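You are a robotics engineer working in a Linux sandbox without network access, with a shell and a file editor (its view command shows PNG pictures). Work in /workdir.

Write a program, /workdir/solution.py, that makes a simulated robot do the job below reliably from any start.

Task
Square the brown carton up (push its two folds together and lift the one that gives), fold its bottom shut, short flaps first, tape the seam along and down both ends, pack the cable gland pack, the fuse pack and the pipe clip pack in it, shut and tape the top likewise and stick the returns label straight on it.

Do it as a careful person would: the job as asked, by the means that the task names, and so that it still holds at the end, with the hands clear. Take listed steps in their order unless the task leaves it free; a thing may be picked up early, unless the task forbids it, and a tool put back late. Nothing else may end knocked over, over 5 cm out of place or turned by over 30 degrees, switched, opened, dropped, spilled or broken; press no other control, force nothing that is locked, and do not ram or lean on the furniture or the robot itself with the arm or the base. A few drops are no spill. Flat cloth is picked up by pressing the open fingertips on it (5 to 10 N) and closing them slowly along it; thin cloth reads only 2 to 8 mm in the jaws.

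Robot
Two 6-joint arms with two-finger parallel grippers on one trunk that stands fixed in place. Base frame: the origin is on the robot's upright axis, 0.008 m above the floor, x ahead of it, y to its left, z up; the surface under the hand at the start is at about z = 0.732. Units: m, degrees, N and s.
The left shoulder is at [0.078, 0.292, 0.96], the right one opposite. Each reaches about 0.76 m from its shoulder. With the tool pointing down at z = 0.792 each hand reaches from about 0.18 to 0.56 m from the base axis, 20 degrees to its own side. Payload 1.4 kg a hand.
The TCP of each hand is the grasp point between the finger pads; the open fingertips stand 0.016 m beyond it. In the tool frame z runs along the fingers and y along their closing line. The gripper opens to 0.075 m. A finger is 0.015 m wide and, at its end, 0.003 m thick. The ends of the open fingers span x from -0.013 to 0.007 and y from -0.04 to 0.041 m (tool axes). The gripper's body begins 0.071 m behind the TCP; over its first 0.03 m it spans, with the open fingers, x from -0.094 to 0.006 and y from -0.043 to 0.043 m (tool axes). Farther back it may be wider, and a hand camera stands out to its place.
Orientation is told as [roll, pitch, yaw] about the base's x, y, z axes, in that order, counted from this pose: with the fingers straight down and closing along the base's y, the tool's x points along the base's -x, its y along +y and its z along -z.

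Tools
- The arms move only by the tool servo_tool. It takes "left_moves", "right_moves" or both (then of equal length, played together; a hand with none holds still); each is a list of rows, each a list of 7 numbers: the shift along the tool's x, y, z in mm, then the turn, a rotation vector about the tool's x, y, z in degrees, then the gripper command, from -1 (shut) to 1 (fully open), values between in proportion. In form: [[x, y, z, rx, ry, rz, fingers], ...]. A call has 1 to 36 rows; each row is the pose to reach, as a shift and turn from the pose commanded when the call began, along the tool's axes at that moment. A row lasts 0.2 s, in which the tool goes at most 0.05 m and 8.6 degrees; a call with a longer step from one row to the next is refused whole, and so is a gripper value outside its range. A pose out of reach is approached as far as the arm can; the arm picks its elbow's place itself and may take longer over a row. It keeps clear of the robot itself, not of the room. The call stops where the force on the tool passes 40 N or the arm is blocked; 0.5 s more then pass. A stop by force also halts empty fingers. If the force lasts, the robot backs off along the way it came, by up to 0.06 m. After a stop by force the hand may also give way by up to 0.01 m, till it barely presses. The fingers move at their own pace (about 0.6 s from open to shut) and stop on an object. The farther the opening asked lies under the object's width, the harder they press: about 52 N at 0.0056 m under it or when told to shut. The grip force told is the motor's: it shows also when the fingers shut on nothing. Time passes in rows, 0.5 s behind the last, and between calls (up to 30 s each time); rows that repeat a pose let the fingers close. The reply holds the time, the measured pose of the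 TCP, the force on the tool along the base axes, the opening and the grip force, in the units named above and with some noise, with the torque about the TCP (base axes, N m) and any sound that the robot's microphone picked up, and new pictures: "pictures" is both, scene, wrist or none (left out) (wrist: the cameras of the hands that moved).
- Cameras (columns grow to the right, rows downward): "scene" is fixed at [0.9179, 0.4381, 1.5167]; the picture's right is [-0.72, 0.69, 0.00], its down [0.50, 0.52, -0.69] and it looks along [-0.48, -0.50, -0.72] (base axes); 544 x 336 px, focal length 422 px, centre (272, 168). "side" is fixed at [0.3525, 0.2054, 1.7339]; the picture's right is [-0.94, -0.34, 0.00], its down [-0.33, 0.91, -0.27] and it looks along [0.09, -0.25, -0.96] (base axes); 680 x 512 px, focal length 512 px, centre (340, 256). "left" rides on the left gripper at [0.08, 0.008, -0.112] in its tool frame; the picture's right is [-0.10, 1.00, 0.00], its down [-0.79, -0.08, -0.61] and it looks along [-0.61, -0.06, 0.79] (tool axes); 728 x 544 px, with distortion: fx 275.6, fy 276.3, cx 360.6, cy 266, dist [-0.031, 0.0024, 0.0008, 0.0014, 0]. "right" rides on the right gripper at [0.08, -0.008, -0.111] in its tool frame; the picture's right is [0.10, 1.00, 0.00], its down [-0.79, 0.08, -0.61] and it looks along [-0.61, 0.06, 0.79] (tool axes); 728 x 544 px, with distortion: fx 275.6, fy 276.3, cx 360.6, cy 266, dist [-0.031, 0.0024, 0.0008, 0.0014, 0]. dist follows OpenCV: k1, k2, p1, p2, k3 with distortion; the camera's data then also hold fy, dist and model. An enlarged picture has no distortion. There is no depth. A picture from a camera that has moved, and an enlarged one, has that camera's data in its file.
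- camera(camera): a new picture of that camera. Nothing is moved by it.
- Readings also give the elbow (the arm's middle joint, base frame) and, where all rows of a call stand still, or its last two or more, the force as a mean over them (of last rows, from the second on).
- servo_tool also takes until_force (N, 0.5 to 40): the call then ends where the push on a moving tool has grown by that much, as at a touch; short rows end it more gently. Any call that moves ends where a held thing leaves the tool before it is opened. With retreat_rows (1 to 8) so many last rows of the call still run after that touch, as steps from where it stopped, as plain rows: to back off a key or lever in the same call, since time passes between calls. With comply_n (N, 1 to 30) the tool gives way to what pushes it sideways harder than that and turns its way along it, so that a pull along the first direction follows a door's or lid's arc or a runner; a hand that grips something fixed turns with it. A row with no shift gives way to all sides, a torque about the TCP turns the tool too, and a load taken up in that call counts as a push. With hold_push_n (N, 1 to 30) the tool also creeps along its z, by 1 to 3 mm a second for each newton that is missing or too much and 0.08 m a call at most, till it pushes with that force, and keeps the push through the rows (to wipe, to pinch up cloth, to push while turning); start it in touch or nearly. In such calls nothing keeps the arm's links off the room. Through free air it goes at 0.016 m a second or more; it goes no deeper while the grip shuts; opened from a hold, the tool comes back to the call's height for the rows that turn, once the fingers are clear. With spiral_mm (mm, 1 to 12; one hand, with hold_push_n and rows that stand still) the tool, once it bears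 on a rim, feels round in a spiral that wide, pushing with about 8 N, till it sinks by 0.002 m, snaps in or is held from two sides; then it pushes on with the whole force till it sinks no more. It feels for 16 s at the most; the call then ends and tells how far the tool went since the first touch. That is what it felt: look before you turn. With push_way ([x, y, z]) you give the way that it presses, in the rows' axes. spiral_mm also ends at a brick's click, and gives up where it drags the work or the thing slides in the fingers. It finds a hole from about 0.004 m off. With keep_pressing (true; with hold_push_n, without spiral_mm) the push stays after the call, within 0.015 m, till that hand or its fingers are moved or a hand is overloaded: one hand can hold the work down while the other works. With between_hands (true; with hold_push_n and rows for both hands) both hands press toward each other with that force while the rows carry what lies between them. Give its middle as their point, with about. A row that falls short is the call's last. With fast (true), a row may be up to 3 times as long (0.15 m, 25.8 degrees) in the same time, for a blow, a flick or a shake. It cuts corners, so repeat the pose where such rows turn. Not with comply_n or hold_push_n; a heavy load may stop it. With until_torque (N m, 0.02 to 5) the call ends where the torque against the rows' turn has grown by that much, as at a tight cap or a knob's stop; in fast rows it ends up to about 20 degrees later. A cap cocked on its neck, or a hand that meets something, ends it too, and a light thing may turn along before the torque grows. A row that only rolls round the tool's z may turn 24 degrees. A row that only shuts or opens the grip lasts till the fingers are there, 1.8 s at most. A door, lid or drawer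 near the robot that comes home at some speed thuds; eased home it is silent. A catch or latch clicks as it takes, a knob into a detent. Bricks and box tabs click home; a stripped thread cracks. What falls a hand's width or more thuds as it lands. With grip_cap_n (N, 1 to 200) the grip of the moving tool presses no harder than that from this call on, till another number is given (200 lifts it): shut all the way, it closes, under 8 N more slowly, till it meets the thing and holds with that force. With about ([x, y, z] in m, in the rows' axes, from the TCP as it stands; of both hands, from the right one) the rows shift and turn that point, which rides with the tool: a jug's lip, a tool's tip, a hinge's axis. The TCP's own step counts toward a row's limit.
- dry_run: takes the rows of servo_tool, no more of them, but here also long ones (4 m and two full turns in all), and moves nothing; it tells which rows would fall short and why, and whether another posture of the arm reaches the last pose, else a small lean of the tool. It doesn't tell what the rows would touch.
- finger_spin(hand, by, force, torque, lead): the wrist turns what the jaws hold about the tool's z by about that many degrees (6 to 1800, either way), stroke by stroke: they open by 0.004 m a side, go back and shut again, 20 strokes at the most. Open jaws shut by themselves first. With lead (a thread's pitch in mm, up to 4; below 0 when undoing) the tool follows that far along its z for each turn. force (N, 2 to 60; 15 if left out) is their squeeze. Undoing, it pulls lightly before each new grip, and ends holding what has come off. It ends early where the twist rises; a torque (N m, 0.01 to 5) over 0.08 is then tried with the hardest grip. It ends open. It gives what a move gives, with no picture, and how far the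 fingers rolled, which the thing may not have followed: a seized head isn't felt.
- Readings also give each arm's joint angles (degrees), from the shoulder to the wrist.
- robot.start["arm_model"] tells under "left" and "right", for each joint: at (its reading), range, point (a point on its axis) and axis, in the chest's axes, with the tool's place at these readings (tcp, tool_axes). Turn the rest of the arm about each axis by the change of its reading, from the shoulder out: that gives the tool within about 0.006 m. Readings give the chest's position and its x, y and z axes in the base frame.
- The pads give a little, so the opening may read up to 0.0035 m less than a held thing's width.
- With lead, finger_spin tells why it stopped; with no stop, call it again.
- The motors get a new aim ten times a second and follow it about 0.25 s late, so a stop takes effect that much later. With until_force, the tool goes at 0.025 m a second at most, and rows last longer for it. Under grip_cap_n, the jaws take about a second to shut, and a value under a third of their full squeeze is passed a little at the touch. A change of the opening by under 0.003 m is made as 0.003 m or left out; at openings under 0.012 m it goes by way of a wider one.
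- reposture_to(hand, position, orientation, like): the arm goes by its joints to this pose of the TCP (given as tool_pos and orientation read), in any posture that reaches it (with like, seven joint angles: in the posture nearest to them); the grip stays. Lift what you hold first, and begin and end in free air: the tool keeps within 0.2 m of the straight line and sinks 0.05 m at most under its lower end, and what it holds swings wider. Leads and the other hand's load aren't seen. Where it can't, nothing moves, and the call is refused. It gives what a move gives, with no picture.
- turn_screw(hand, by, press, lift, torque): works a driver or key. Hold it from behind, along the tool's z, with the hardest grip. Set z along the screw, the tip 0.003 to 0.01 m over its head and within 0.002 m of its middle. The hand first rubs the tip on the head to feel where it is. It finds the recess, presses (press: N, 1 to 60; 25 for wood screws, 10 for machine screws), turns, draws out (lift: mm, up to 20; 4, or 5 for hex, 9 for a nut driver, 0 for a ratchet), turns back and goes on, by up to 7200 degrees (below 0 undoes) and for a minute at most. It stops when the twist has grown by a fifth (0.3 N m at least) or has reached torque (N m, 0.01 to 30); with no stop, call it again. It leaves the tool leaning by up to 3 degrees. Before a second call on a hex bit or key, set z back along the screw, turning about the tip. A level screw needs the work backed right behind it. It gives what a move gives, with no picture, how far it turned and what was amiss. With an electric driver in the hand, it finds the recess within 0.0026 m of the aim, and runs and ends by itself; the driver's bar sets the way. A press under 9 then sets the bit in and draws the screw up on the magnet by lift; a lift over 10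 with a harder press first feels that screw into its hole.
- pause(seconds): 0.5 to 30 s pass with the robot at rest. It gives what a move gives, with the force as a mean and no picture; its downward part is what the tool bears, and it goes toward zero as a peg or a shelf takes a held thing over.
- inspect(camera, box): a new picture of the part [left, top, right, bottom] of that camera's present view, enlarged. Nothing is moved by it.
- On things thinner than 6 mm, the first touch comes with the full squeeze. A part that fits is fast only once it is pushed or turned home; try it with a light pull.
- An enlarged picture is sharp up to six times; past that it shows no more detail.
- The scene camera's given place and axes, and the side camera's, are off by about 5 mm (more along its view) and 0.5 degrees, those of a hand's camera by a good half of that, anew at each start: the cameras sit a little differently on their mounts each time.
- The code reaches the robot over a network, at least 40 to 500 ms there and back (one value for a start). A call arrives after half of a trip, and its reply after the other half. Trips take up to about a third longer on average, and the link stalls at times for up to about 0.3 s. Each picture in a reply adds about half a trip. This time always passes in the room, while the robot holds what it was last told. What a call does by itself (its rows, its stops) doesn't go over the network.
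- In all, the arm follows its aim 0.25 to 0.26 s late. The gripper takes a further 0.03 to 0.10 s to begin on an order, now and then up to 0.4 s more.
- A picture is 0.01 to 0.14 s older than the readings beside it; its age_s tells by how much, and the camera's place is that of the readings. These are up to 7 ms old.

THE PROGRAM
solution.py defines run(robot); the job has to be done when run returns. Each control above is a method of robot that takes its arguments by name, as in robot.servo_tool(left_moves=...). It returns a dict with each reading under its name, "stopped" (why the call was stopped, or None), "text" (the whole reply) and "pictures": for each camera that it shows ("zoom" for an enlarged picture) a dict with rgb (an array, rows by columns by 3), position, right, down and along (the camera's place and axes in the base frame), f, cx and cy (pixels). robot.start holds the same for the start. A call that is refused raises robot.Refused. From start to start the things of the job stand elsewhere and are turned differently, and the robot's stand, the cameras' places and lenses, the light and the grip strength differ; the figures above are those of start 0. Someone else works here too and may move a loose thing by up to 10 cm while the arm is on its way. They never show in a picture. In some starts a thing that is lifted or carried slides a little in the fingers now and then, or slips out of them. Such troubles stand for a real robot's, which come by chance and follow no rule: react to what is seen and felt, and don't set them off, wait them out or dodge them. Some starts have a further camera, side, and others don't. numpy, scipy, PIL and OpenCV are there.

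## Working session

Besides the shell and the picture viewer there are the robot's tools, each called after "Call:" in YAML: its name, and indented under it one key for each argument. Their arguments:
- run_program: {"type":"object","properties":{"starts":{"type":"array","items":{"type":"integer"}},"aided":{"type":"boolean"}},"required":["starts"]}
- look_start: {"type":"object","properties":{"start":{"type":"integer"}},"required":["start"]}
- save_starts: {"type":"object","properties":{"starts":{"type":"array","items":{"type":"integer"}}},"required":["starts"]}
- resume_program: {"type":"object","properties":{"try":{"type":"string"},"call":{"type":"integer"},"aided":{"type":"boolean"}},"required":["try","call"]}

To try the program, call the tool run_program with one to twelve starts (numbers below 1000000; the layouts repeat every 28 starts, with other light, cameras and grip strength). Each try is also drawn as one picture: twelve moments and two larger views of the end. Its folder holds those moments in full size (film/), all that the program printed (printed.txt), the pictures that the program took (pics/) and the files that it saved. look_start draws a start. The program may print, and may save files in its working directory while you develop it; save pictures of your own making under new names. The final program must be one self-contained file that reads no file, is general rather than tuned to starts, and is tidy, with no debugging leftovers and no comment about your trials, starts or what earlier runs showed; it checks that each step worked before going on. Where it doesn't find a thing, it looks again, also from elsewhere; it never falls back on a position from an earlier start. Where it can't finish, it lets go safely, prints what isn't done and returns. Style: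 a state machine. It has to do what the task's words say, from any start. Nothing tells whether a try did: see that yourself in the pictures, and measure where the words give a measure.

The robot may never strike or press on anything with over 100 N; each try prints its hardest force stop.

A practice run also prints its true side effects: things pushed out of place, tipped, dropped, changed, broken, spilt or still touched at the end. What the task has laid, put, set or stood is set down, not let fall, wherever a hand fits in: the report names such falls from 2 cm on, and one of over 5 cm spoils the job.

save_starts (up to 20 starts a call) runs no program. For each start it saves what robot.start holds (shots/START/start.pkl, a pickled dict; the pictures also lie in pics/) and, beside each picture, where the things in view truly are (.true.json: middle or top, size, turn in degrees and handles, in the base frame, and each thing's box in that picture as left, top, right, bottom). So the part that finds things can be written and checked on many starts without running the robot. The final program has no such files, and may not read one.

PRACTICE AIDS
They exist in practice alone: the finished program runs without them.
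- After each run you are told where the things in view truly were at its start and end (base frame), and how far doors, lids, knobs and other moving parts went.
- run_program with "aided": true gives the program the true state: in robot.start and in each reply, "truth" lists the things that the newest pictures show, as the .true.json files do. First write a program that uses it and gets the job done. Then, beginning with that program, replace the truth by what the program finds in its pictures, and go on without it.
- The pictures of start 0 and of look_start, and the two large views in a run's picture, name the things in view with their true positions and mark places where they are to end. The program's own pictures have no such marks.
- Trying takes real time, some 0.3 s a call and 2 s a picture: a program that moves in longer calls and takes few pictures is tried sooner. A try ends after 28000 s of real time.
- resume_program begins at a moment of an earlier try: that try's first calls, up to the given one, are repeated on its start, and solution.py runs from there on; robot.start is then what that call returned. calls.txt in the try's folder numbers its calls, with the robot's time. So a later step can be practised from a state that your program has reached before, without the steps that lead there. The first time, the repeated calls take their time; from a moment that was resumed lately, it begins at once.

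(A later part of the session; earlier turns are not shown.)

```bash
cd /workdir && grep -A34 CRASH runs/124_start82/log.txt | tail -n 22 | cut -c1-200; cat room.py
```

```text
    old = getattr(cls, f.__name__); setattr(cls, f.__name__, lambda s, *a, **k: f(old, s, *a, **k)); return _G.get(f.__name__)
                                                                                ~^^^^^^^^^^^^^^^^^
  File "solution.py", line 2693, in enter
    try: return old(s, state)
                ~~~^^^^^^^^^^
  File "solution.py", line 2537, in enter
    return state()
  File "solution.py", line 1770, in measure
    self.seek(thing, air)
    ~~~~~~~~~^^^^^^^^^^^^
  File "solution.py", line 1785, in seek
    if thing.find(views[-3:], self.room.z):
       ~~~~~~~~~~^^^^^^^^^^^^^^^^^^^^^^^^^
  File "solution.py", line 2639, in <lambda>
    old = getattr(cls, f.__name__); setattr(cls, f.__name__, lambda s, *a, **k: f(old, s, *a, **k)); return _G.get(f.__name__)
                                                                                ~^^^^^^^^^^^^^^^^^
  File "solution.py", line 2677, in find
    if len(views) < 9: t = D.truth.get(s.name.replace('tape', 'blue tape').replace('carton', 'brown carton')); print('~', D.n, s.name, r, len(views), 'share %.2f' % D.share, r and (fmt(s.T[:2, 3], 100
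                                                                                                                                                                                                        
TypeError: 'NoneType' object is not subscriptable

= end 56 157s wall 2 


# ---------------------------------------------------------------- the things on the table

def disc(radius, middle):
    return np.array([(radius * cos(a), radius * sin(a), 0) for a in range(0, 360, 18)]) + middle


class Thing:
    """Something that stands on the table: the pieces of it that show a colour, the box that encloses it,
    and the stretch of table and the turns in which it is looked for."""

    def __init__(self, name, colour, pieces, size, middle, region, yaws, load=None):
        self.name, self.colour, self.pieces, self.region, self.yaws = name, colour, pieces, region, yaws
        self.size, self.middle, self.load = np.array(size), np.array([*middle, size[2] / 2]), load
        self.T = self.held = self.holder = None
        self.fallen = False

    def burden(self, arm, held):
        """Tells an arm that it holds the thing, with the tool at this pose in the thing's frame."""
        H, load, self.holder = inv(held), self.load, arm.name
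        arm.carry(load.weight, app(H, load.middle), app(H, load.contact), np.column_stack([app(H, load.balls[:, :3]), load.balls[:, 3]]))
        return arm

    def find_hold(self, view, tool, held):
        """Between the jaws the thing can have slid. Returns the tool's pose in its frame, or None if it is not made out.
        Nothing can be told while the hand hides its main piece."""
        def shape(x):
            return [app(tool @ inv(held @ pose(x[:3], rot(Z, x[3]))), piece) for piece in self.pieces]

        if self.fallen or app(inv(held), self.pieces[0].mean(0))[0] < -0.05:
            return held
        x, share = max((fit([view], shape, self.colour, (along, 0, out, 0), (0.02, 0.004, 0.02, 3), (0.016, 0.008, 0.004, 0.003))
                        for along, out in ((0, 0), (0.02, 0), (-0.02, 0), (0, -0.02))), key=lambda found: found[1])
        return held @ pose(x[:3] * [1, 0, 1]) if share > 0.5 else None

    def block(self, T=None):
        return Block(self.T if T is None else T, self.size, self.middle)

    def refine(self, views, z, guess, play=0.003):
        """Fits the thing to the views, with some play in its height. That counts in full only if more than one piece is seen."""
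        x, share = fit(views, lambda x: [app(place(x, x[3]), piece) for piece in self.pieces], self.colour, [*guess, z], (0.02, 0.02, 10, play))
        T = place(x, x[3])
        seen = sorted(sum(len(view.edges([app(T, piece)], self.colour, 0.004)[0]) for view in views) for piece in self.pieces)
        return share * min(1, seen[-2:][0] / 15), T

    def candidates(self, views, z, region):
        corners = np.concatenate(self.pieces)
        extent = np.sqrt(np.ptp(corners[:, 0]) * np.ptp(corners[:, 1]))
        step = 0.02 if extent > 0.2 else 0.008
        spots = patches(views, self.colour, *region, z + min(0.08, 0.9 * corners[:, 2].max()), extent)
        radius = 5 * step + np.linalg.norm(self.middle[:2]) * 1.5
        return sorted((search(views, self.pieces, self.colour, np.array([*spot[:2], z]), radius, step, self.yaws)
                       for spot in spots), key=lambda found: -found[0])

    def find(self, views, z, enough=0.55):
        """Looks for the thing where it was last, then anywhere. Returns whether it was found."""
        if self.fallen:
            return len(views) > 2 and self.find_fallen(views, z)
        tries = []
        if self.T is not None:
            tries.append(self.refine(views, z, spot_of(self.T)))
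        if not tries or tries[0][0] < 0.8:
            tries += [self.refine(views, z, x) for _, x in self.candidates(views, z, self.region)[:1]]
        share, T = max(tries, key=lambda found: found[0], default=(0, None))
        if share > enough:
            self.T = pose((*T[:2, 3], z), T[:3, :3])
        return share > enough

    def postures(self):
        """The ways in which the thing can rest on the table."""
        return [pose(-(self.pieces[0] @ R[2]).min() * Z, R) for R in (rot(X, 0), rot(X, 90), rot(Y, 90))]

    def agreement(self, views, T):
        """How well whatever else shows of the thing suits a pose that was found by its last piece."""
        return 1

    def find_fallen(self, views, z):
        found = []
        for posture in self.postures():
            posture = shifted(posture, app(posture, self.pieces[-1].mean(0)) * [-1, -1, 0])
            part = copy(self)
            part.pieces, part.yaws = [app(posture, self.pieces[-1])], range(0, 180, 10)
            for (_, x), turn in product(part.candidates(views, z, WHOLE_TABLE), (0, 180)):
                share, T = part.refine(views, z, x + turn * Z)
                T = place(spot_of(T), z) @ posture
                found.append((share * self.agreement(views, T), T))
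        score, T = max(found, key=lambda one: one[0], default=(0, None))
        if score > 0.4:
            self.T = T
        return score > 0.4


class Gun(Thing):
    """The tape gun also rests on its hub, or on edge in three ways. Its roll and hub tell these apart."""

    def postures(self):
        on_edge = [pose(height * Z, rot(X, -90) @ rot(Z, turn)) for turn, height in ((-22, 0.061), (51, 0.059), (187, 0.053))]
        return [pose(), turned(pose(), HANDLE.mean(0), X, 180)] + on_edge

    def agreement(self, views, T):
        hits = []
        for view in views:
            facing = unit(app(inv(T), view.T[:3, 3]))[2]
            brown, seen = view.read('brown', app(T, ROLL[None]))
            blue, shows = view.read('blue', app(T, (HUB[None] + HUB.mean(0)) / 2))
            hits += [*brown[seen], *np.abs(blue - (facing < 0))[shows & (abs(facing) > 0.25)]]
        return sum(hits) / (len(hits) + 1)


LEFT_PART, MIDDLE_PART = ((0.05, -0.3), (0.9, 0.7)), ((0.2, -0.45), (0.72, 0.25))
RIGHT_PART, BACK_PART = ((-0.05, -0.85), (0.85, -0.1)), ((0.4, -0.6), (1.0, 0.45))
WHOLE_TABLE = (0, -0.85), (0.9, 0.7)
FLAT = pose((0, 0, 0.0066), rot(X, 90))
TABLE, LABEL_HEIGHT = 1.38, 0.0755
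HUB, HANDLE = disc(0.0365, (-0.001, 0.009, 0.054)), cuboid((0.126, 0.02, 0.029), (-0.125, -0.02, 0.03))
ROLL = disc(0.046, (0, 0.009, 0.029))
SLANT = pose(R=rot(X, -29.5))
ROLLER = np.array([0.105, -0.0555, 0.029])

# What matters in carrying a thing: its weight and middle, its working point, balls that enclose it, its width
# between the jaws, how wide they open and how hard they grip for it, and how far it may lie off in them.
Load = namedtuple('Load', 'weight middle contact balls width gap force slack')
GUN = Load(4.3, [0, -0.01, 0.029], ROLLER,
           np.array([(0.03 * cos(a), 0.009 + 0.03 * sin(a), 0.029, 0.031) for a in range(0, 360, 60)]
                    + [(0.07, -0.04, 0.029, 0.028), (0.092, -0.05, 0.015, 0.016), (0.092, -0.05, 0.043, 0.016)]
                    + [(x, -0.02, 0.029, 0.018) for x in (-0.08, -0.11, -0.14, -0.17)]), 0.022, 0.05, 200, 0.009)


def pack_load(size):
    radius = size[2] / 2
    balls = [(x, y, radius, radius) for x in np.linspace(-1, 1, 4) * (size[0] / 2 - 0.7 * radius)
             for y in np.array([-1, 1]) * (size[1] / 2 - 0.7 * radius)]
    return Load(1.0, radius * Z, radius * Z, np.array(balls), size[1], OPEN, 25, 0.012)


class Room:
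    """The table and what stands on it."""

    def __init__(self):
        self.z, self.edge = 0.74, None
        self.flat = Thing('carton', 'brown', carton_pieces(FLAT, corner=2), (0.37, 0.25, 0.013), (0, 0),
                          MIDDLE_PART, range(-180, 0, 10))
        self.gun = Gun('tape gun', 'blue', [HUB, HANDLE], (0.307, 0.125, 0.058), (-0.038, -0.003),
                       RIGHT_PART, range(-90, 91, 9), GUN)
        self.label = Thing('returns label', 'white', [cuboid((0.076, 0.114, 0.0002), (0, 0, LABEL_HEIGHT))],
                           (0.12, 0.118, 0.075), (0, 0.026), LEFT_PART, range(-180, 0, 10))
        self.leaflet = Thing('leaflet', 'white', [app(SLANT, cuboid((0.42, 0.002, 0.303), (0, 0, 0.1515)))],
                             (0.42, 0.193, 0.265), (0, 0.0965), BACK_PART, range(-160, -39, 5))
        self.packs = [Thing(name, colour, [cuboid(size, (0, 0, size[2] / 2))], size, (0, 0), LEFT_PART, range(0, 180, 12), pack_load(size))
                      for name, colour, size in (('cable gland pack', 'yellow', (0.1, 0.054, 0.04)),
                                                 ('pipe clip pack', 'red', (0.095, 0.05, 0.038)),
                                                 ('fuse pack', 'green', (0.078, 0.054, 0.02)))]

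    def around(self, *without):
        """What the arms have to keep clear of, apart from the carton."""
        blocks = [Block(pose((0.5, 0, self.z - 0.1)), (2, 3, 0.2)),
                  Block(self.leaflet.T @ SLANT, (0.42, 0.1, 0.31), (0, 0.05, 0.155))]
        if self.label not in without:
            blocks.append(Block(self.label.T, (0.076, 0.114, 0.002), (0, 0, LABEL_HEIGHT)))
        loose = [thing for thing in [self.gun] + self.packs if thing not in without and thing.T is not None and thing.held is None]
        return blocks + [thing.block() for thing in [self.label] + loose]

    def find_edge(self, views):
        """Finds the table's front edge and its left end, as a frame midway on that edge whose x points onto the table."""
        spots = grid((0, -0.7), (1.4, 1.0), 0.005, self.z)
        light, seen = np.moveaxis([view.read('light', spots) for view in views], 1, 0)
        light = np.ma.median(np.ma.masked_array(light, seen == 0), 0).filled(np.nan).astype(np.float32)
        for thing in (self.flat, self.leaflet):
            light[thing.block().distance(spots) < 0.01] = np.nan

        def darkening(T, low, high):
            lines = grid(low, high, 0.005, 0)
            outer, inner = (sample(light, (app(T, lines + d * X) - spots[0, 0]) / 0.005, np.nan) for d in (-0.01, 0.01))
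            score = np.nansum(np.clip(outer - inner, -0.04, 0.04), 0)
            return score.max(), T @ pose(lines[0, score.argmax(), 0] * X)

        front = max((darkening(pose(self.flat.T[:3, 3], rot(Z, heading(self.leaflet.T[:, 1]) + turn)), (-0.3, -0.4), (-0.09, 0.6))
                     for turn in range(-22, 23)), key=lambda found: found[0])[1]
        corner = darkening(front @ pose(R=rot(Z, -90)), (-0.8, 0.05), (-0.62, 0.65))[1]
        self.edge = corner @ pose(TABLE / 2 * X, rot(Z, 90))

    def inset(self, points):
        """How far points are from the table's front edge and ends."""
        x, y, _ = np.moveaxis(app(inv(self.edge), points), -1, 0)
        return np.minimum(x, TABLE / 2 - np.abs(y))


class Carton:
    """The opened carton: its frame, the angle at its corners and the angles of its upper and lower flaps. From
    being lifted until it is seen again, there are other poses in which it may have come to rest."""

    def __init__(self, B, corner=90.0, upper=OPENED, lower=OPENED):
        self.B, self.corner, self.upper, self.lower, self.others = B, corner, upper, lower, []

    def pieces(self):
        return carton_pieces(self.B, self.upper, self.lower, self.corner)

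    def ends(self):
        """How far down and up it extends in its own frame."""
        return [sign * (0.0525 + 0.074 * max(0, cos(min(angles)))) for sign, angles in ((-1, self.lower), (1, self.upper))]

    def with_flaps(self, angles):
        """The angles of the upper flaps, with some of them changed."""
        return [angles.get(side, angle) for side, angle in enumerate(self.upper)]

    def upper_end(self):
        return 'top' if self.lower == SHUT else 'bottom'

    def at(self, B):
        return Carton(B, self.corner, self.upper, self.lower)

    def blocks(self):
        """One block round the carton and its flaps."""
        foot, top = self.ends()
        return [Block(self.B, (0.228 + WIDTH * abs(cos(self.corner)), 0.008 + WIDTH * sin(self.corner), top - foot), (top + foot) / 2 * Z)]

    def find(self, views, loose):
        """Fits the carton to the views, near where it was or else up to a hand's width from there. Returns the
        share of its outline that agrees, or 0 if that is too small."""
        loose = list(loose)

        def state(x):
            upper = np.array(self.upper, float)
            upper[loose] = x[4:]
            return pose((*x[:2], self.B[2, 3]), rot(Z, x[2]) @ self.B[:3, :3]), upper, self.lower, x[3]

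        def refined(x):
            return fit(views, lambda x: carton_pieces(*state(x)), 'brown', [*x, self.corner, *np.array(self.upper)[loose]],
                       [0.02, 0.02, 10, 6] + [12] * len(loose), (0.024, 0.012, 0.006, 0.004))

        x, share = refined([*self.B[:2, 3], 0])
        if share < 0.75:
            pieces = [piece - self.B[:3, 3] for piece in self.pieces()]
            other = refined(search(views, pieces, 'brown', self.B[:3, 3], 0.12, 0.015, range(-35, 36, 7))[1])
            x, share = max((x, share), other, key=lambda found: found[1])
        if share > 0.55:
            self.B, self.upper, _, self.corner = state(x)
        return share * (share > 0.55)


# ---------------------------------------------------------------- calibration

def nudge(x):
    return pose(x[:3], Rotation.from_rotvec(x[3:], degrees=True).as_matrix())


Shot = namedtuple('Shot', 'camera tool view')


def calibrate(shots, pieces, guess):
    """Finds the errors of the arms and of the camera mounts under which all shots show the flat carton in
    one place. Returns them with that place (x, y, yaw, z), and corrects the shots' views."""
    signs, cameras = {'left': 1, 'right': -1}, sorted({shot.camera for shot in shots})
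    spread = np.array([1, 1, 1, 2, 2, 2, 0.004, 0.004, 0.004] * 2 + [0.003, 0.003, 0.004, 0.4, 0.4, 0.4] * len(cameras)
                      + [0.05, 0.05, 10, 0.01])
    x = start = np.r_[np.zeros(len(spread) - 4), guess]
    seats = np.array([inv(shot.tool) @ shot.view.T for shot in shots])
    taken = {name: [shot.camera == name for shot in shots] for name in signs}
    joints = {name: ik(signs[name], np.array([shot.tool for shot in shots])[taken[name]])[0] for name in signs}

    def unpack(x):
        errors = {name: (v[:6], v[6:]) for name, v in zip(signs, x[:18].reshape(2, 9))}
        mounts = {camera: nudge(v) for camera, v in zip(cameras, x[18:-4].reshape(-1, 6))}
        tools = np.tile(pose(), (len(shots), 1, 1))
        for name, (offset, shift) in errors.items():
            tools[taken[name]] = pose(shift) @ fk(signs[name], joints[name] + offset)[0]
        poses = tools @ seats @ [mounts[shot.camera] for shot in shots]
        return errors, mounts, poses, app(place(x[-4:], x[-1]), pieces)

    def match(view, placed, reaches):
        def shape(v):
            return app(view.T @ nudge(v) @ inv(view.T), placed)

        v, share = fit([view], shape, 'brown', np.zeros(6), [0.02] * 3 + [6] * 3, reaches)
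        rays, ends, _ = view.edges(shape(v), 'brown', 0.004)
        good = (np.abs(misses(view.T, np.concatenate(shape(v)), rays, ends)) < 0.002) & (share > 0.6)
        return rays[good], ends[good]

    def off(x):
        poses, placed = unpack(x)[2:]
        return np.concatenate([misses(T, np.concatenate(placed), *seen) for T, seen in zip(poses, found)])

    for reaches in ((0.04, 0.02, 0.008, 0.004), (0.01, 0.004)):
        found = [match(shot.view, unpack(x)[3], reaches) for shot in shots]
        x = least_squares(lambda x: np.r_[np.arcsinh(off(x) / 0.005), (x - start) / spread], x, x_scale=spread, max_nfev=15).x
        for shot, T in zip(shots, unpack(x)[2]):
            shot.view.T = T
    if np.mean([len(rays) > 0 for rays, _ in found]) < 0.75 or np.percentile(np.abs(off(x)), 90) > 0.004:
        raise Setback('the pictures do not agree on where the carton lies')
    return *unpack(x)[:2], x[-4:]
```

```bash
cd /workdir && grep -n '^=' runs/124_start87/log.txt | cut -c1-60 | tr '\n' ';' | cut -c1-2500; echo; awk '/^= 528/,0' runs/124_start87/log.txt | sed -n '10,30p' | cut -c1-200; awk '/^= 528/,0' runs/124_start87/log.txt | grep -c "left the tool"
```

```text
1:= 0 survey 0s wall 2  @490,-312,738 y-117 t0;4:= 6 measure 8s wall 2  @490,-312,738 y-117 t0;27:= 53 arrange 165s wall 2  @490,-312,738 y-117 t0;66:= 101 square 246s wall 2  @454,-218,738 y-96 t0;92:= 133 stand 297s wall 92  @472,-263,810 y-96 t0;106:= 152 stand 331s wall 90  @430,-104,857 y-46 t90;107:= 152 turn_gun 331s wall 90  @430,-104,857 y-46 t90;125:= 173 fold_short_flaps 360s wall 90  @430,-104,857 y-46 ;148:= 202 fold_long_flaps 398s wall 87 lbf=68 rbf=69 @424,-1;187:= 251 take_gun 477s wall 88 bbf=50 fbf=53 ftf=2 lbf=89 r;198:= 265 cover 495s wall 88 bbf=50 fbf=53 lbf=89 rbf=89 @42;212:=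 283 start_tape 530s wall 88 bbf=90 fbf=90 ftf=2 lbf=90;242:= 312 finish_tape 597s wall 88 bbf=90 fbf=90 lbf=90 rbf=;289:= 359 park_gun 687s wall 88 bbf=90 fbf=90 ftf=2 lbf=90 r;299:= 371 turn_over 710s wall 88 bbf=90 ftf=2 lbf=90 rbf=90 ;300:= 371 turn 710s wall 88 bbf=90 ftf=2 lbf=90 rbf=90 @426,;318:= 394 turn 743s wall 88 fbf=90 rbf=90 @456,-92,810 y-57 ;319:= 394 stand 743s wall 88 fbf=90 rbf=90 @456,-92,810 y-57;331:= 411 stand 767s wall 88 bbf=90 fbf=90 lbf=90 @436,-107,;332:= 411 take_pack 767s wall 88 bbf=90 fbf=90 lbf=90 @436,-;344:= 426 stow_pack 781s wall 88 bbf=90 fbf=90 lbf=90 @436,-;359:= 443 take_pack 814s wall 88 bbf=90 fbf=90 rbf=90 @436,-;367:= 453 stow_pack 825s wall 88 bbf=90 fbf=90 rbf=90 @436,-;384:= 472 take_pack 857s wall 88 bbf=90 fbf=90 rbf=90 @439,-;394:= 484 stow_pack 870s wall 88 bbf=90 rbf=90 @439,-107,783;408:= 500 take_pack 901s wall 88 bbf=90 fbf=90 rbf=90 @439,-;409:= 500 fold_short_flaps 901s wall 88 bbf=90 fbf=90 rbf=90;432:= 528 fold_long_flaps 947s wall 88 bbf=90 lbf=90 ltf=69 ;988:= 1094 take_gun 2001s wall 88 bbf=90 btf=53 fbf=90 ftf=5;996:= 1105 cover 2015s wall 88 bbf=90 btf=53 fbf=90 ftf=52 l;1010:= 1123 start_tape 2049s wall 88 bbf=90 btf=90 fbf=90 ft;1036:= 1148 finish_tape 2114s wall 88 bbf=90 btf=90 ftf=90 l;1067:= 1179 park_gun 2179s wall 88 bbf=90 btf=90 fbf=90 ftf=;1079:= 1193 return_gun 2202s wall 88 bbf=90 btf=90 ltf=90 rb;1098:= 1213 take_label 2227s wall 88 ltf=90 @517,-60,783 y-4;1109:= 1232 lay_label 2251s wall 88 bbf=90 btf=90 fbf=90 ftf;1117:= 1242 press_label 2268s wall 88 bbf=90 btf=90 fbf=90 f;1132:= 1256 check_label 2314s wall 88 bbf=90 btf=90 ftf=90 l;1137:= end 1266 2324s wall 88 bbf=90 btf=90 ftf=90 lbf=90 lt;

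!STOP 543 stopped in row 1 (left hand): the held thing left the tool; the commanded pose is now the measured one
!STOP 544 stopped in row 1 (left hand): the held thing left the tool; the commanded pose is now the measured one
!STOP 545 stopped in row 1 (left hand): the held thing left the tool; the commanded pose is now the measured one
!STOP 546 stopped in row 1 (left hand): the held thing left the tool; the commanded pose is now the measured one
!STOP 547 stopped in row 1 (left hand): the held thing left the tool; the commanded pose is now the measured one
!STOP 548 stopped in row 1 (left hand): the held thing left the tool; the commanded pose is now the measured one
!STOP 549 stopped in row 1 (left hand): the held thing left the tool; the commanded pose is now the measured one
!STOP 550 stopped in row 1 (left hand): the held thing left the tool; the commanded pose is now the measured one
!STOP 551 stopped in row 1 (left hand): the held thing left the tool; the commanded pose is now the measured one
!STOP 552 stopped in row 1 (left hand): the held thing left the tool; the commanded pose is now the measured one
!STOP 553 stopped in row 1 (left hand): the held thing left the tool; the commanded pose is now the measured one
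!STOP 554 stopped in row 1 (left hand): the held thing left the tool; the commanded pose is now the measured one
!STOP 555 stopped in row 1 (left hand): the held thing left the tool; the commanded pose is now the measured one
!STOP 556 stopped in row 1 (left hand): the held thing left the tool; the commanded pose is now the measured one
!STOP 557 stopped in row 1 (left hand): the held thing left the tool; the commanded pose is now the measured one
!STOP 558 stopped in row 1 (left hand): the held thing left the tool; the commanded pose is now the measured one
!STOP 559 stopped in row 1 (left hand): the held thing left the tool; the commanded pose is now the measured one
!STOP 560 stopped in row 1 (left hand): the held thing left the tool; the commanded pose is now the measured one
!STOP 561 stopped in row 1 (left hand): the held thing left the tool; the commanded pose is now the measured one
!STOP 562 stopped in row 1 (left hand): the held thing left the tool; the commanded pose is now the measured one
!STOP 563 stopped in row 1 (left hand): the held thing left the tool; the commanded pose is now the measured one
517
```

```bash
cd /workdir && sed -n '/^class Arm/,$p' core.py; cat job2.py
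```

```text
class Arm:
    """One soft arm. Its joints and its foot lie a little off what is told of them, and commands lead
    the wanted pose by what load and friction take away."""

    def __init__(self, name, reply):
        self.name, self.sign = name, 1 if name == 'left' else -1
        self.offset, self.shift = np.zeros(6), np.zeros(3)
        self.read(reply)
        self.order = self.gap
        self.carry()
        self.halted()

    def read(self, reply):
        self.told = pose(reply[self.name + '_tool_pos'], rpy(*reply[self.name + '_orientation']))
        self.T = self.truly(self.told)
        self.q = ik(self.sign, self.T)[0]
        self.gap = reply[self.name + '_finger_gap']

    def truly(self, told):
        return shifted(fk(self.sign, ik(self.sign, told)[0] + self.offset)[0], self.shift)

    def as_told(self, T):
        return fk(self.sign, ik(self.sign, shifted(T, -self.shift))[0] - self.offset)[0]

    def calibrate(self, offset, shift):
        goal, self.offset, self.shift = self.as_told(self.goal), offset, shift
        self.T, self.goal = self.truly(self.told), self.truly(goal)
        self.q = ik(self.sign, self.T)[0]

    def leeway(self, T):
        """How far poses are inside the arm's limits, in degrees or millimetres of reach."""
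        q, slack = ik(self.sign, pose(-self.shift) @ T)
        return np.minimum(np.minimum(q - self.offset - JOINT_LOW, JOINT_HIGH + self.offset - q).min(-1), slack * 1000 - 3)

    def halted(self):
        self.command, self.goal = self.told, self.T
        self.force, self.lead, self.trim = np.zeros(3), np.zeros(6), np.zeros(6)

    def carry(self, weight=0.0, middle=TIP, contact=TIP, balls=()):
        """Tells the arm what it holds: its weight, middle, working point and shape, in tool axes."""
        self.weight, self.middle, self.contact, self.load = weight, middle, contact, np.reshape(balls, (-1, 4))

    def balls(self, q, gap=None):
        """The balls that enclose the arm and its load at these joint angles."""
        finger = FINGER_BALLS + [0, (self.gap if gap is None else gap) / 2, 0, 0]
        local = np.vstack([finger, finger * [1, -1, 1, 1], HAND_BALLS, self.load])
        T, joints, axes = fk(self.sign, q)
        hand = np.swapaxes(T[..., :3, :3] @ local[:, :3].T, -1, -2) + T[..., None, :3, 3]
        elbow, cuff, wrist = joints[..., 2, :], joints[..., 3, :], joints[..., 4, :]
        crook = elbow + 0.24 * cross(cuff - elbow, axes[..., 2, :])
        links = [wrist + d * self.sign * axes[..., 4, :] for d in (0.035, 0.065)]
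        links += [cuff + t * (crook - cuff) for t in np.linspace(0, 1, 6)] + [elbow]
        middles = np.concatenate([hand, np.stack(links, -2)], -2)
        radii = np.concatenate([local[:, 3], [0.046, 0.046, 0.046, 0.048, 0.052, 0.06, 0.068, 0.068, 0.06]])
        return np.concatenate([middles, np.broadcast_to(radii[:, None], middles.shape[:-1] + (1,))], -1)

    def clearance(self, q, obstacles, gap=None):
        balls = self.balls(q, gap)
        return np.min([(o.distance(balls[..., :3]) - balls[..., 3]).min(-1) for o in obstacles], 0)

    def route(self, T, obstacles, other, gap, margin=0.025):
        """Poses that lead the arm to T past the obstacles and the other arm when joined in joint space, or None.
        The robot itself judges its arms as they are commanded."""
        obstacles, judged = obstacles + [Balls(other.balls(other.q))], TRUNK + [Balls(other.balls(ik(other.sign, other.command)[0]))]

        def clearance(q):
            return np.minimum(self.clearance(q, obstacles, gap), self.clearance(q - self.offset, judged, gap))

        ends = np.array([ik(self.sign, self.goal)[0], ik(self.sign, T)[0]])
        room = np.minimum(clearance(ends) - 0.003, margin)

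        def free(a, b):
            q = np.linspace(a, b, int(np.abs(b - a).max() / 2.5) + 2)
            need = np.minimum((room + 0.0006 * np.abs(q[:, None] - ends).max(-1)).min(1), margin)
            return (clearance(q) >= need).all()

        if free(*ends):
            return [T]
        rng = np.random.default_rng(0)
        trees, weight = ([[ends[0]]], [[ends[1]]]), np.array([1, 1, 0.8, 0.5, 0.4, 0.2])
        for i in range(1500):
            spread = (8 + i / 15) / np.sqrt(weight)
            q = np.clip(rng.normal(ends[0] + rng.random() * (ends[1] - ends[0]), spread), JOINT_LOW + 8, JOINT_HIGH - 8)
            if q[2] < 25 or np.abs(ik(self.sign, fk(self.sign, q)[0])[0] - q).max() > 1 or not free(q, q):
                continue
            joined = []
            for tree in trees:
                near = sorted(tree, key=lambda path: np.linalg.norm((path[-1] - q) * weight))[:3]
                path = next((path for path in near if free(path[-1], q)), None)
                if path is not None:
                    tree.append(path + [q])
                    joined.append(path)
            if len(joined) == 2:
                path, at, poses = joined[0] + [q] + joined[1][::-1], 0, []
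                while at < len(path) - 1:
                    at = next(k for k in range(len(path) - 1, at, -1) if k == at + 1 or free(path[at], path[k]))
                    poses.append(fk(self.sign, path[at])[0])
                return poses
        return None

    def levers(self, q, point):
        """Motion of a point of the tool per radian of each joint."""
        T, points, axes = fk(self.sign, q)
        return cross(axes, (T[..., :3, :] @ [*point, 1])[..., None, :] - points)

    def pressing(self, poses, force):
        """Where the tool is commanded to when its fingertips exert a force in these poses."""
        q = ik(self.sign, poses)[0]
        return fk(self.sign, q + np.degrees(self.levers(q, TIP) @ force / STIFFNESS))[0]

    def step(self, T, force):
        """Moves the goal on to T and returns the command that brings the tool there."""
        q = ik(self.sign, T)[0]
        change = q - ik(self.sign, self.goal)[0]
        self.lead = np.clip(self.lead + change / 0.4, -1, 1)
        self.trim = self.trim * np.exp(-np.abs(change).max() / 25)
        self.goal, self.force = T, force
        torque = self.levers(q, self.contact) @ force + self.levers(q, self.middle) @ (self.weight * Z)
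        command = self.as_told(fk(self.sign, q + np.degrees(torque / STIFFNESS) + self.lead * DEAD_BAND + self.trim)[0])
        return fk(self.sign, ik(self.sign, command, LEAST_BEND)[0])[0]

    def error(self):
        """Where the contact point is, less where it is meant to be."""
        return app(self.T, self.contact) - app(self.goal, self.contact)

    def correct(self, blocked=()):
        """Works the remaining error into the next command, except along blocked directions."""
        goal = shifted(self.goal, sum((d * (d @ self.error()) for d in blocked), np.zeros(3)))
        miss = ik(self.sign, goal)[0] - self.q
        off = np.abs(miss) > 0.12
        self.trim = np.clip(self.trim + 0.8 * miss * off, -MOST_TRIM, MOST_TRIM)
        self.lead = np.where(off & (miss * self.lead < 0), 0.5 * np.sign(miss), self.lead)

    def resistance(self, direction):
        """The force that the contact point meets along a direction, reckoned from how far it lags."""
        levers = self.levers(self.q, self.contact)
        give = levers.T / STIFFNESS @ levers @ direction
        return self.force @ direction - give @ self.error() / (give @ give)

    def push(self):
        """The force that the contact point exerts, reckoned from how far the joints are bent."""
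        torque = STIFFNESS * np.radians(ik(self.sign, self.command)[0] - ik(self.sign, self.told)[0])
        torque -= self.levers(self.q, self.middle) @ (self.weight * Z)
        trust = 1 / (STIFFNESS * (DEAD_BAND + 0.1))
        return np.linalg.lstsq(self.levers(self.q, self.contact) * trust[:, None], torque * trust, rcond=None)[0]


class Body:
    """Both arms."""

    def __init__(self, robot):
        self.robot, self.heard, self.trail = robot, '', []
        self.left, self.right = self.arms = Arm('left', robot.start), Arm('right', robot.start)

    def take(self, reply):
        for arm in self.arms:
            arm.read(reply)
        self.heard += ' '.join(re.findall('heard: (.*)', reply['text']))
        return reply

    def move(self, left=None, right=None, speed=0.2, rest=0, by_joints=False, **options):
        """Leads the arms through waypoints together."""
        ways = {}
        for arm, way in ((self.left, left), (self.right, right)):
            if way is not None:
                ways[arm] = [w if isinstance(w, Way) else Way(w) for w in (way if isinstance(way, list) else [way])]
        rows = []
        for i in range(max(map(len, ways.values()))):
            legs = {arm: (Way(arm.goal, arm.force, arm.order), way[min(i, len(way) - 1)]) for arm, way in ways.items()}
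            count = max(self.rows_for(arm, a.T, b.T, speed, by_joints) for arm, (a, b) in legs.items())
            self.trail.append({arm: None if by_joints else Way(arm.goal, gap=arm.order) for arm in ways})
            for t in np.arange(1, count + 1) / count:
                rows.append({})
                for arm, (a, b) in legs.items():
                    if by_joints:
                        T = fk(arm.sign, (1 - t) * ik(arm.sign, a.T)[0] + t * ik(arm.sign, b.T)[0])[0]
                    else:
                        T = blend(a.T, b.T, t)
                    arm.order = a.gap if b.gap is None else b.gap if by_joints else (1 - t) * a.gap + t * b.gap
                    rows[-1][arm] = arm.step(T, (1 - t) * a.force + t * b.force), arm.order
        self.play(rows + rows[-1:] * rest, options)

    @staticmethod
    def rows_for(arm, A, B, speed, by_joints):
        length, angle = apart(A, B)
        if by_joints:
            angle = max(angle, np.abs(ik(arm.sign, A)[0] - ik(arm.sign, B)[0]).max())
        return max(1, int(np.ceil(max(length / (0.2 * speed), angle / min(8.3, 3 + 25 * speed)))))

    def play(self, rows, options):
        """Sends rows of commands. A stop makes both arms slack, so one that only holds still is told its command
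        again. Something that slides out of a hand which carries nothing is no reason to stop."""
        moving, through, self.heard = list(rows[0]), True, ''
        while rows:
            batch, last = [], {arm: arm.command for arm in rows[0]}
            for row in rows:
                parts = max(self.rows_for(arm, last[arm], T, 0.24, False) for arm, (T, _) in row.items())
                batch += [{arm: (blend(last[arm], T, (k + 1) / parts), gap) for arm, (T, gap) in row.items()}
                          for k in range(parts)]
                last = {arm: T for arm, (T, _) in row.items()}
            moves = {}
            for arm in last:
                steps = [(inv(arm.command) @ row[arm][0], row[arm][1]) for row in batch[:36]]
                moves[arm.name + '_moves'] = [
                    [*(1000 * D[:3, 3]).tolist(), *rotvec(D[:3, :3]).tolist(), min(1.0, float(2 * gap / OPEN - 1))]
                    for D, gap in steps]
                arm.command = batch[:36][-1][arm][0]
            reply = self.take(self.robot.servo_tool(**moves, **options))
            stop, rows = reply['stopped'], batch[36:]
            if stop:
                still = {arm: (arm.command, arm.order) for arm in self.arms if arm not in moving and through}
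                for arm in self.arms:
                    arm.command = arm.told
                if 'left the tool' in stop and not any(arm.weight and arm.name + ' hand' in stop for arm in self.arms):
                    rows = [{**still, **row} for row in batch[int(re.search(r'\d+|$', stop).group() or 36):] or batch[-1:]]
                else:
                    rows, through = [still] * bool(still), False
            elif 'would meet' in reply['text']:
                self.relax(moving)
                rows, through = [], False
        if not through:
            for arm in moving:
                arm.halted()
            raise Setback('an arm has met something')

    def clear(self, *arms):
        """Notes that these arms are in free air."""
        self.trail.append(dict.fromkeys(arms))

    def go(self, arm, way, **options):
        self.move(**{arm.name: way}, **options)

    def other(self, arm):
        return self.right if arm is self.left else self.left

    def travel(self, arm, T, obstacles, gap=None):
        """Takes an arm to T through free air."""
        poses = arm.route(T, obstacles, self.other(arm), max(arm.gap, gap or 0))
        if poses is None:
            raise Setback('no free way for the %s arm' % arm.name)
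        self.go(arm, [Way(P, gap=gap) for P in poses], by_joints=True)

    def settle(self, *arms, within=0.002, blocked=(), tries=3):
        """Corrects the arms until their contact points are where they are meant to be. Returns whether they are."""
        for left in range(tries, -1, -1):
            off = [arm for arm in arms if
                   np.linalg.norm(arm.error() - sum((d * (d @ arm.error()) for d in blocked), np.zeros(3))) > within]
            if not off or not left:
                return not off
            for arm in off:
                arm.correct(blocked)
            self.move(**{arm.name: Way(arm.goal, arm.force) for arm in off})

    def grip(self, arm, gap, cap=200):
        self.go(arm, Way(arm.goal, arm.force, gap), rest=7, grip_cap_n=cap)
        return arm.gap

    def wait(self, seconds):
        self.take(self.robot.pause(seconds=seconds))

    def relax(self, arms):
        """Commands arms to where they are, when it isn't known how much of a command they have taken."""
        for arm in arms:
            angles = Rotation.from_matrix(arm.told[:3, :3] @ DOWN).as_euler('xyz', degrees=True)
            with suppress(self.robot.Refused):
                self.robot.reposture_to(hand=arm.name, position=arm.told[:3, 3].tolist(), orientation=angles.tolist())


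class Folding(Squaring):
    """Folding the flaps of whichever end is up."""

    def fold_short_flaps(self):
        """Both hands push them in at once, and past level, since they spring back."""
        body, B = self.body, self.centre((0, 2))
        plans = plan_shorts(body.arms, B, self.room.around())

        def ways(angle, force=0.0):
            return [Way(short_poses(B, side, plan.poses[0, :3, :3], [angle])[0], -force * flap_frame(B, side, angle)[:3, 0],
                        short_gap(angle)) for plan, side in zip(plans, (2, 0))]

        self.bring({arm: Way(plan.poses[0], gap=short_gap(0)) for arm, plan in zip(body.arms, plans)})
        if self.moved():
            return self.fold_short_flaps
        for angle in (-5, -3, 6, 15, 24, 33, 42, 52, 62, 72, 82, 92, 103, 114, 114):
            body.move(*ways(angle, np.interp(angle, [0, 20, 40, 60, 100], [0, 3.5, 4.5, 4.5, 2.5])), speed=0.08)
            for arm in body.arms:
                if np.linalg.norm(arm.error()) > 0.03:
                    raise Setback('a short flap does not follow')
                arm.correct()
        body.wait(8)
        for angle in (90, 65):
            body.move(*ways(angle), speed=0.08)
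        body.move(*(backed(arm.goal, 0.08) for arm in body.arms), speed=0.1)
        self.carton.upper = (68, 0, 68, 0)
        return self.fold_long_flaps

    def fold_long_flaps(self):
        """The far flap goes half way and keeps the short ones down while the near one is shut. Let go, they spring
        back only part of the way."""
        body, (left, right), B, around = self.body, self.body.arms, self.centre((1, 3)), self.room.around()
        fold, hold = plan_far_flap(body.arms, self.carton, around)
        self.bring({left: Way(fold.poses[0], gap=STRIDES[0].gap), right: Way(hold.poses[0], gap=0)})
        if self.moved():
            return self.fold_long_flaps
        for stride, mine, other in list(zip(STRIDES, fold.poses, hold.poses))[1:]:
            down = -3 * Z * (stride.up < 0.01)
            body.move(Way(mine, down, stride.gap), Way(other, down), speed=0.08)
        if body.grip(left, 0, 30) > 0.007:
            body.go(right, hold.poses[0], speed=0.1)
            hold = plan_free(right, B, around, left)
            body.travel(right, hold.poses[0], self.obstacles())
            body.go(right, [hold.poses[1], Way(hold.poses[1], -7 * Z)], speed=0.06, rest=5)
            if left.gap > 0.007:
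                raise Setback('the far long flap is caught')
        pinch = left.T
        body.move(Way(pinch, -5 * Z), hold.poses[0], speed=0.1)
        self.carton.upper = (90, 57, 90, max(0, self.carton.upper[3] - 5))
        left.carry(contact=app(inv(pinch) @ B, [-0.005, 0.06, 0.06]))
        force = self.shut_flap(right, 3, 0.75, lambda angle: turned(pinch, app(pinch, TIP + 0.012 * X), B[:3, 0], -20 * ramp(angle, 25, 60)))
        left.carry()
        body.move([Way(left.T, gap=0.008), Way(shifted(left.T, 0.008 * B[:3, 1] + 0.018 * Z), gap=0.05)],
                  Way(right.goal, -(force + 4) * Z), speed=0.06, rest=2)
        body.go(left, backed(left.goal, 0.07), speed=0.1)
        self.carton.upper = (90, 32, 90, 90)
        self.shut_flap(left, 1, 0.4, lambda angle: at(on_long_flap(self.carton.B, 3, 90, out=0.052), right.goal[:3, :3])[0])
        body.wait(5)
        body.move(*([shifted(arm.T, on_long_flap(B, side, 52, off) - on_long_flap(B, side, 90)) for off in (0.005, 0.04)]
                    for arm, side in ((left, 1), (right, 3))), speed=0.06)
        self.carton.upper = (88, 52, 88, 52)
        self.done.add('fold the ' + self.carton.upper_end())
        return self.take_gun

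    def shut_flap(self, arm, side, share, beside):
        """A fingertip shuts a long flap with the force that this is found to take, which is returned. The other
        hand, which is on the carton, takes a share of that force and tells how the carton gives way. Under the force the
        flap trails behind what the arm reads."""
        body, carton, other, around = self.body, self.carton, self.body.other(arm), self.room.around()
        R, first = plan_push(arm, carton, side, around, other), carton.upper[side]
        body.travel(arm, pushing(carton.B, side, R, first, 0.025), around + carton_blocks(carton.B, carton.upper), 0)
        self.glimpse()
        B = carton.B
        body.move(**{arm.name: pushing(B, side, R, first, 0.008), other.name: Way(beside(first), other.force)}, speed=0.06)
        body.settle(arm, tries=1)
        angle, force, down, before = first - 2, 0, other.force, other.error()
        for _ in range(24):
            angle = min(90, angle + np.interp(angle - first, [15, 40], [7, 12]))
            H, sway = flap_frame(B, side, max(32, angle)), (other.error() - before) * [1, 1, 0]
            force += np.interp(angle - first, [22, 38], [2, 0.7])
            push = -force * flap_frame(B, side, max(32, angle - force * np.interp(angle, [40, 80], [0.9, 0.2])))[:3, 0]
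            body.move(**{arm.name: Way(shifted(pushing(B, side, R, angle), sway), push),
                         other.name: Way(beside(angle), down - share * push * [1, 1, 0])}, speed=0.06)
            force, lag = arm.resistance(-H[:3, 0]), arm.error() @ H[:3, 0]
            if force > 18 or np.linalg.norm(arm.error()) > 0.03:
                break
            if angle == 90 and lag < 0.008:
                return force
            angle -= np.clip(np.degrees(lag / 0.06), 0, 6)
        raise Setback('a long flap is caught')
```

```bash
cd /workdir && awk '/^= 528/,/^= 1094/' runs/124_start87/log.txt | grep -v "row 1 (left" | cut -c1-190 | sed -n '6,22p'; grep -n "'~'" dev.py | cut -c1-700
```

```text
  539 fold_long_flaps l 441,5,879 e 1,-0,0 F 1,-1,-0 g 65 | r 469,-167,875 e 0,-1,-1 F 0,0,-2 g 0 # wall 88 bbf=90 lbf=90 ltf=69 rbf=90 rtf=68 @438,-106,783 y-44 t90 
  540 fold_long_flaps l 439,8,844 e -3,2,-5 F 2,-1,-4 g 65 | r 466,-168,831 e -3,-2,-4 F 0,0,-4 g 0 # wall 88 bbf=90 lbf=90 ltf=94 rbf=90 rtf=94 @438,-106,783 y-44 t90 
  541 fold_long_flaps l 437,8,847 e 3,8,-3 F -5,1,0 g 35 | r 465,-168,831 e -4,-2,-4 F 0,0,-4 g 0 # wall 88 bbf=90 ftf=9 lbf=90 ltf=92 rbf=90 rtf=94 @438,-106,783 y-44 t90 
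!STOP 542 stopped in row 5 (left hand): the held thing left the tool; the commanded pose is now the measured one
  1059 fold_long_flaps l 432,-1,850 e 4,6,6 F 0,-1,-4 g 10 | r 465,-168,826 e -4,-2,-9 F -0,-0,-2 g 0 # wall 88 bbf=89 ftf=48 lbf=90 ltf=89 rbf=90 rtf=97 @460,-120,784 y-47 t91 
  1060 grip l 431,-4,846 e 3,4,1 F -0,-1,-3 g 3 # wall 88 bbf=89 ftf=60 lbf=90 ltf=89 rbf=90 rtf=97 @460,-120,784 y-48 t91 
  1061 fold_long_flaps l 431,-3,845 e 0,1,-1 F -1,0,-4 g 3 | r 468,-168,934 e -1,-1,-2 F -0,-0,2 g 0 # wall 88 bbf=89 fbf=89 ftf=60 lbf=90 ltf=89 rtf=87 @460,-120,784 y-47 t90 
  1062 travel r 347,-186,891 e -0,0,-2 F -0,0,-2 g 0 # wall 88 bbf=89 fbf=89 ftf=60 lbf=90 ltf=89 rtf=87 @460,-120,784 y-47 t90 
~ 1065 carton 0.8160919540229885 3 share 0.82 457,-119,787 y-47.7 c92 90,57,90,0 # wall 88 bbf=89 fbf=89 ftf=60 lbf=90 ltf=89 rtf=87 @460,-120,784 y-47 t90
  1066 shut_flap l 475,-58,842 e 0,2,-4 F -2,1,-4 g 3 | r 376,-185,893 e -2,-1,-1 F -0,-0,0 g 0 # wall 88 bbf=89 fbf=89 ftf=62 lbf=90 ltf=89 rtf=87 @460,-119,784 y-47 t89 
  1067 settle r 379,-185,893 e 0,-1,-0 F -0,-0,0 g 0 # wall 88 bbf=89 fbf=89 ftf=62 lbf=90 ltf=89 rtf=87 @460,-119,784 y-47 t89 
  1068 shut_flap l 474,-59,842 e -0,1,-5 F -2,-0,-4 g 3 | r 387,-177,893 e -1,-1,-0 F 1,1,-0 g 0 # wall 88 bbf=89 btf=7 fbf=89 ftf=62 lbf=90 ltf=89 rtf=87 @460,-119,784 y-47 t89 
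  1069 shut_flap l 473,-60,842 e -1,-0,-5 F -3,-1,-4 g 3 | r 393,-170,891 e 0,1,-1 F 3,2,-1 g 0 # wall 88 bbf=89 btf=13 fbf=89 ftf=62 lbf=90 ltf=89 rtf=87 @461,-119,784 y-47 t89 
  1070 shut_flap l 473,-61,841 e -1,-1,-5 F -3,-2,-4 g 3 | r 401,-163,888 e 3,3,-2 F 3,3,-2 g 0 # wall 88 bbf=89 btf=21 fbf=89 ftf=63 lbf=90 ltf=89 rtf=87 @462,-119,784 y-47 t89 
  1071 shut_flap l 473,-61,842 e -1,-1,-5 F -3,-3,-5 g 3 | r 410,-155,883 e 5,5,-4 F 4,3,-2 g 0 # wall 88 bbf=89 btf=30 fbf=89 ftf=63 lbf=90 ltf=89 rtf=88 @462,-118,784 y-47 t89 
  1072 shut_flap l 473,-61,843 e -2,-1,-6 F -3,-3,-5 g 3 | r 424,-146,882 e 8,4,0 F 4,4,-3 g 0 # wall 88 bbf=89 btf=38 fbf=89 ftf=58 lbf=90 ltf=89 rtf=88 @464,-118,784 y-46 t89 
  1073 shut_flap l 473,-59,846 e -2,0,-5 F -3,-2,-5 g 3 | r 428,-143,878 e 4,1,0 F 3,3,-3 g 0 # wall 88 bbf=89 btf=42 fbf=89 ftf=52 lbf=90 ltf=89 rtf=88 @465,-116,784 y-45 t89 
68:        r = old(s, views, loose); print('~', D.n, 'carton', r, len(views), 'share %.2f' % D.share, fmt(s.B[:3, 3], 1000), 'y%.1f c%.0f' % (heading(s.B[:, 0]), s.corner), fmt(s.upper), '#', carton_text()); record('fit', views=[v.n for v in views], pieces=carton_pieces(s.B, s.upper, s.lower, s.corner)); return r
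73:        if len(views) < 9: t = D.truth.get(s.name.replace('tape', 'blue tape').replace('carton', 'brown carton')); print('~', D.n, s.name, r, len(views), 'share %.2f' % D.share, r and (fmt(s.T[:2, 3], 1000), round(heading(s.T[:, 0]))), t and (fmt(t['centre'], 1000), t['yaw']), *[fmt(s.T[2, :3], 100), t and t['tilt']] * s.fallen)
79:        print('~', D.n, 'hold', r is not None and (fmt(d[:3, 3], 1000), fmt(rotvec(d[:3, :3])), fmt(app(tool @ inv(r), s.middle), 1000)), t and (fmt(t['centre'], 1000), t['tilt'])); return r
```

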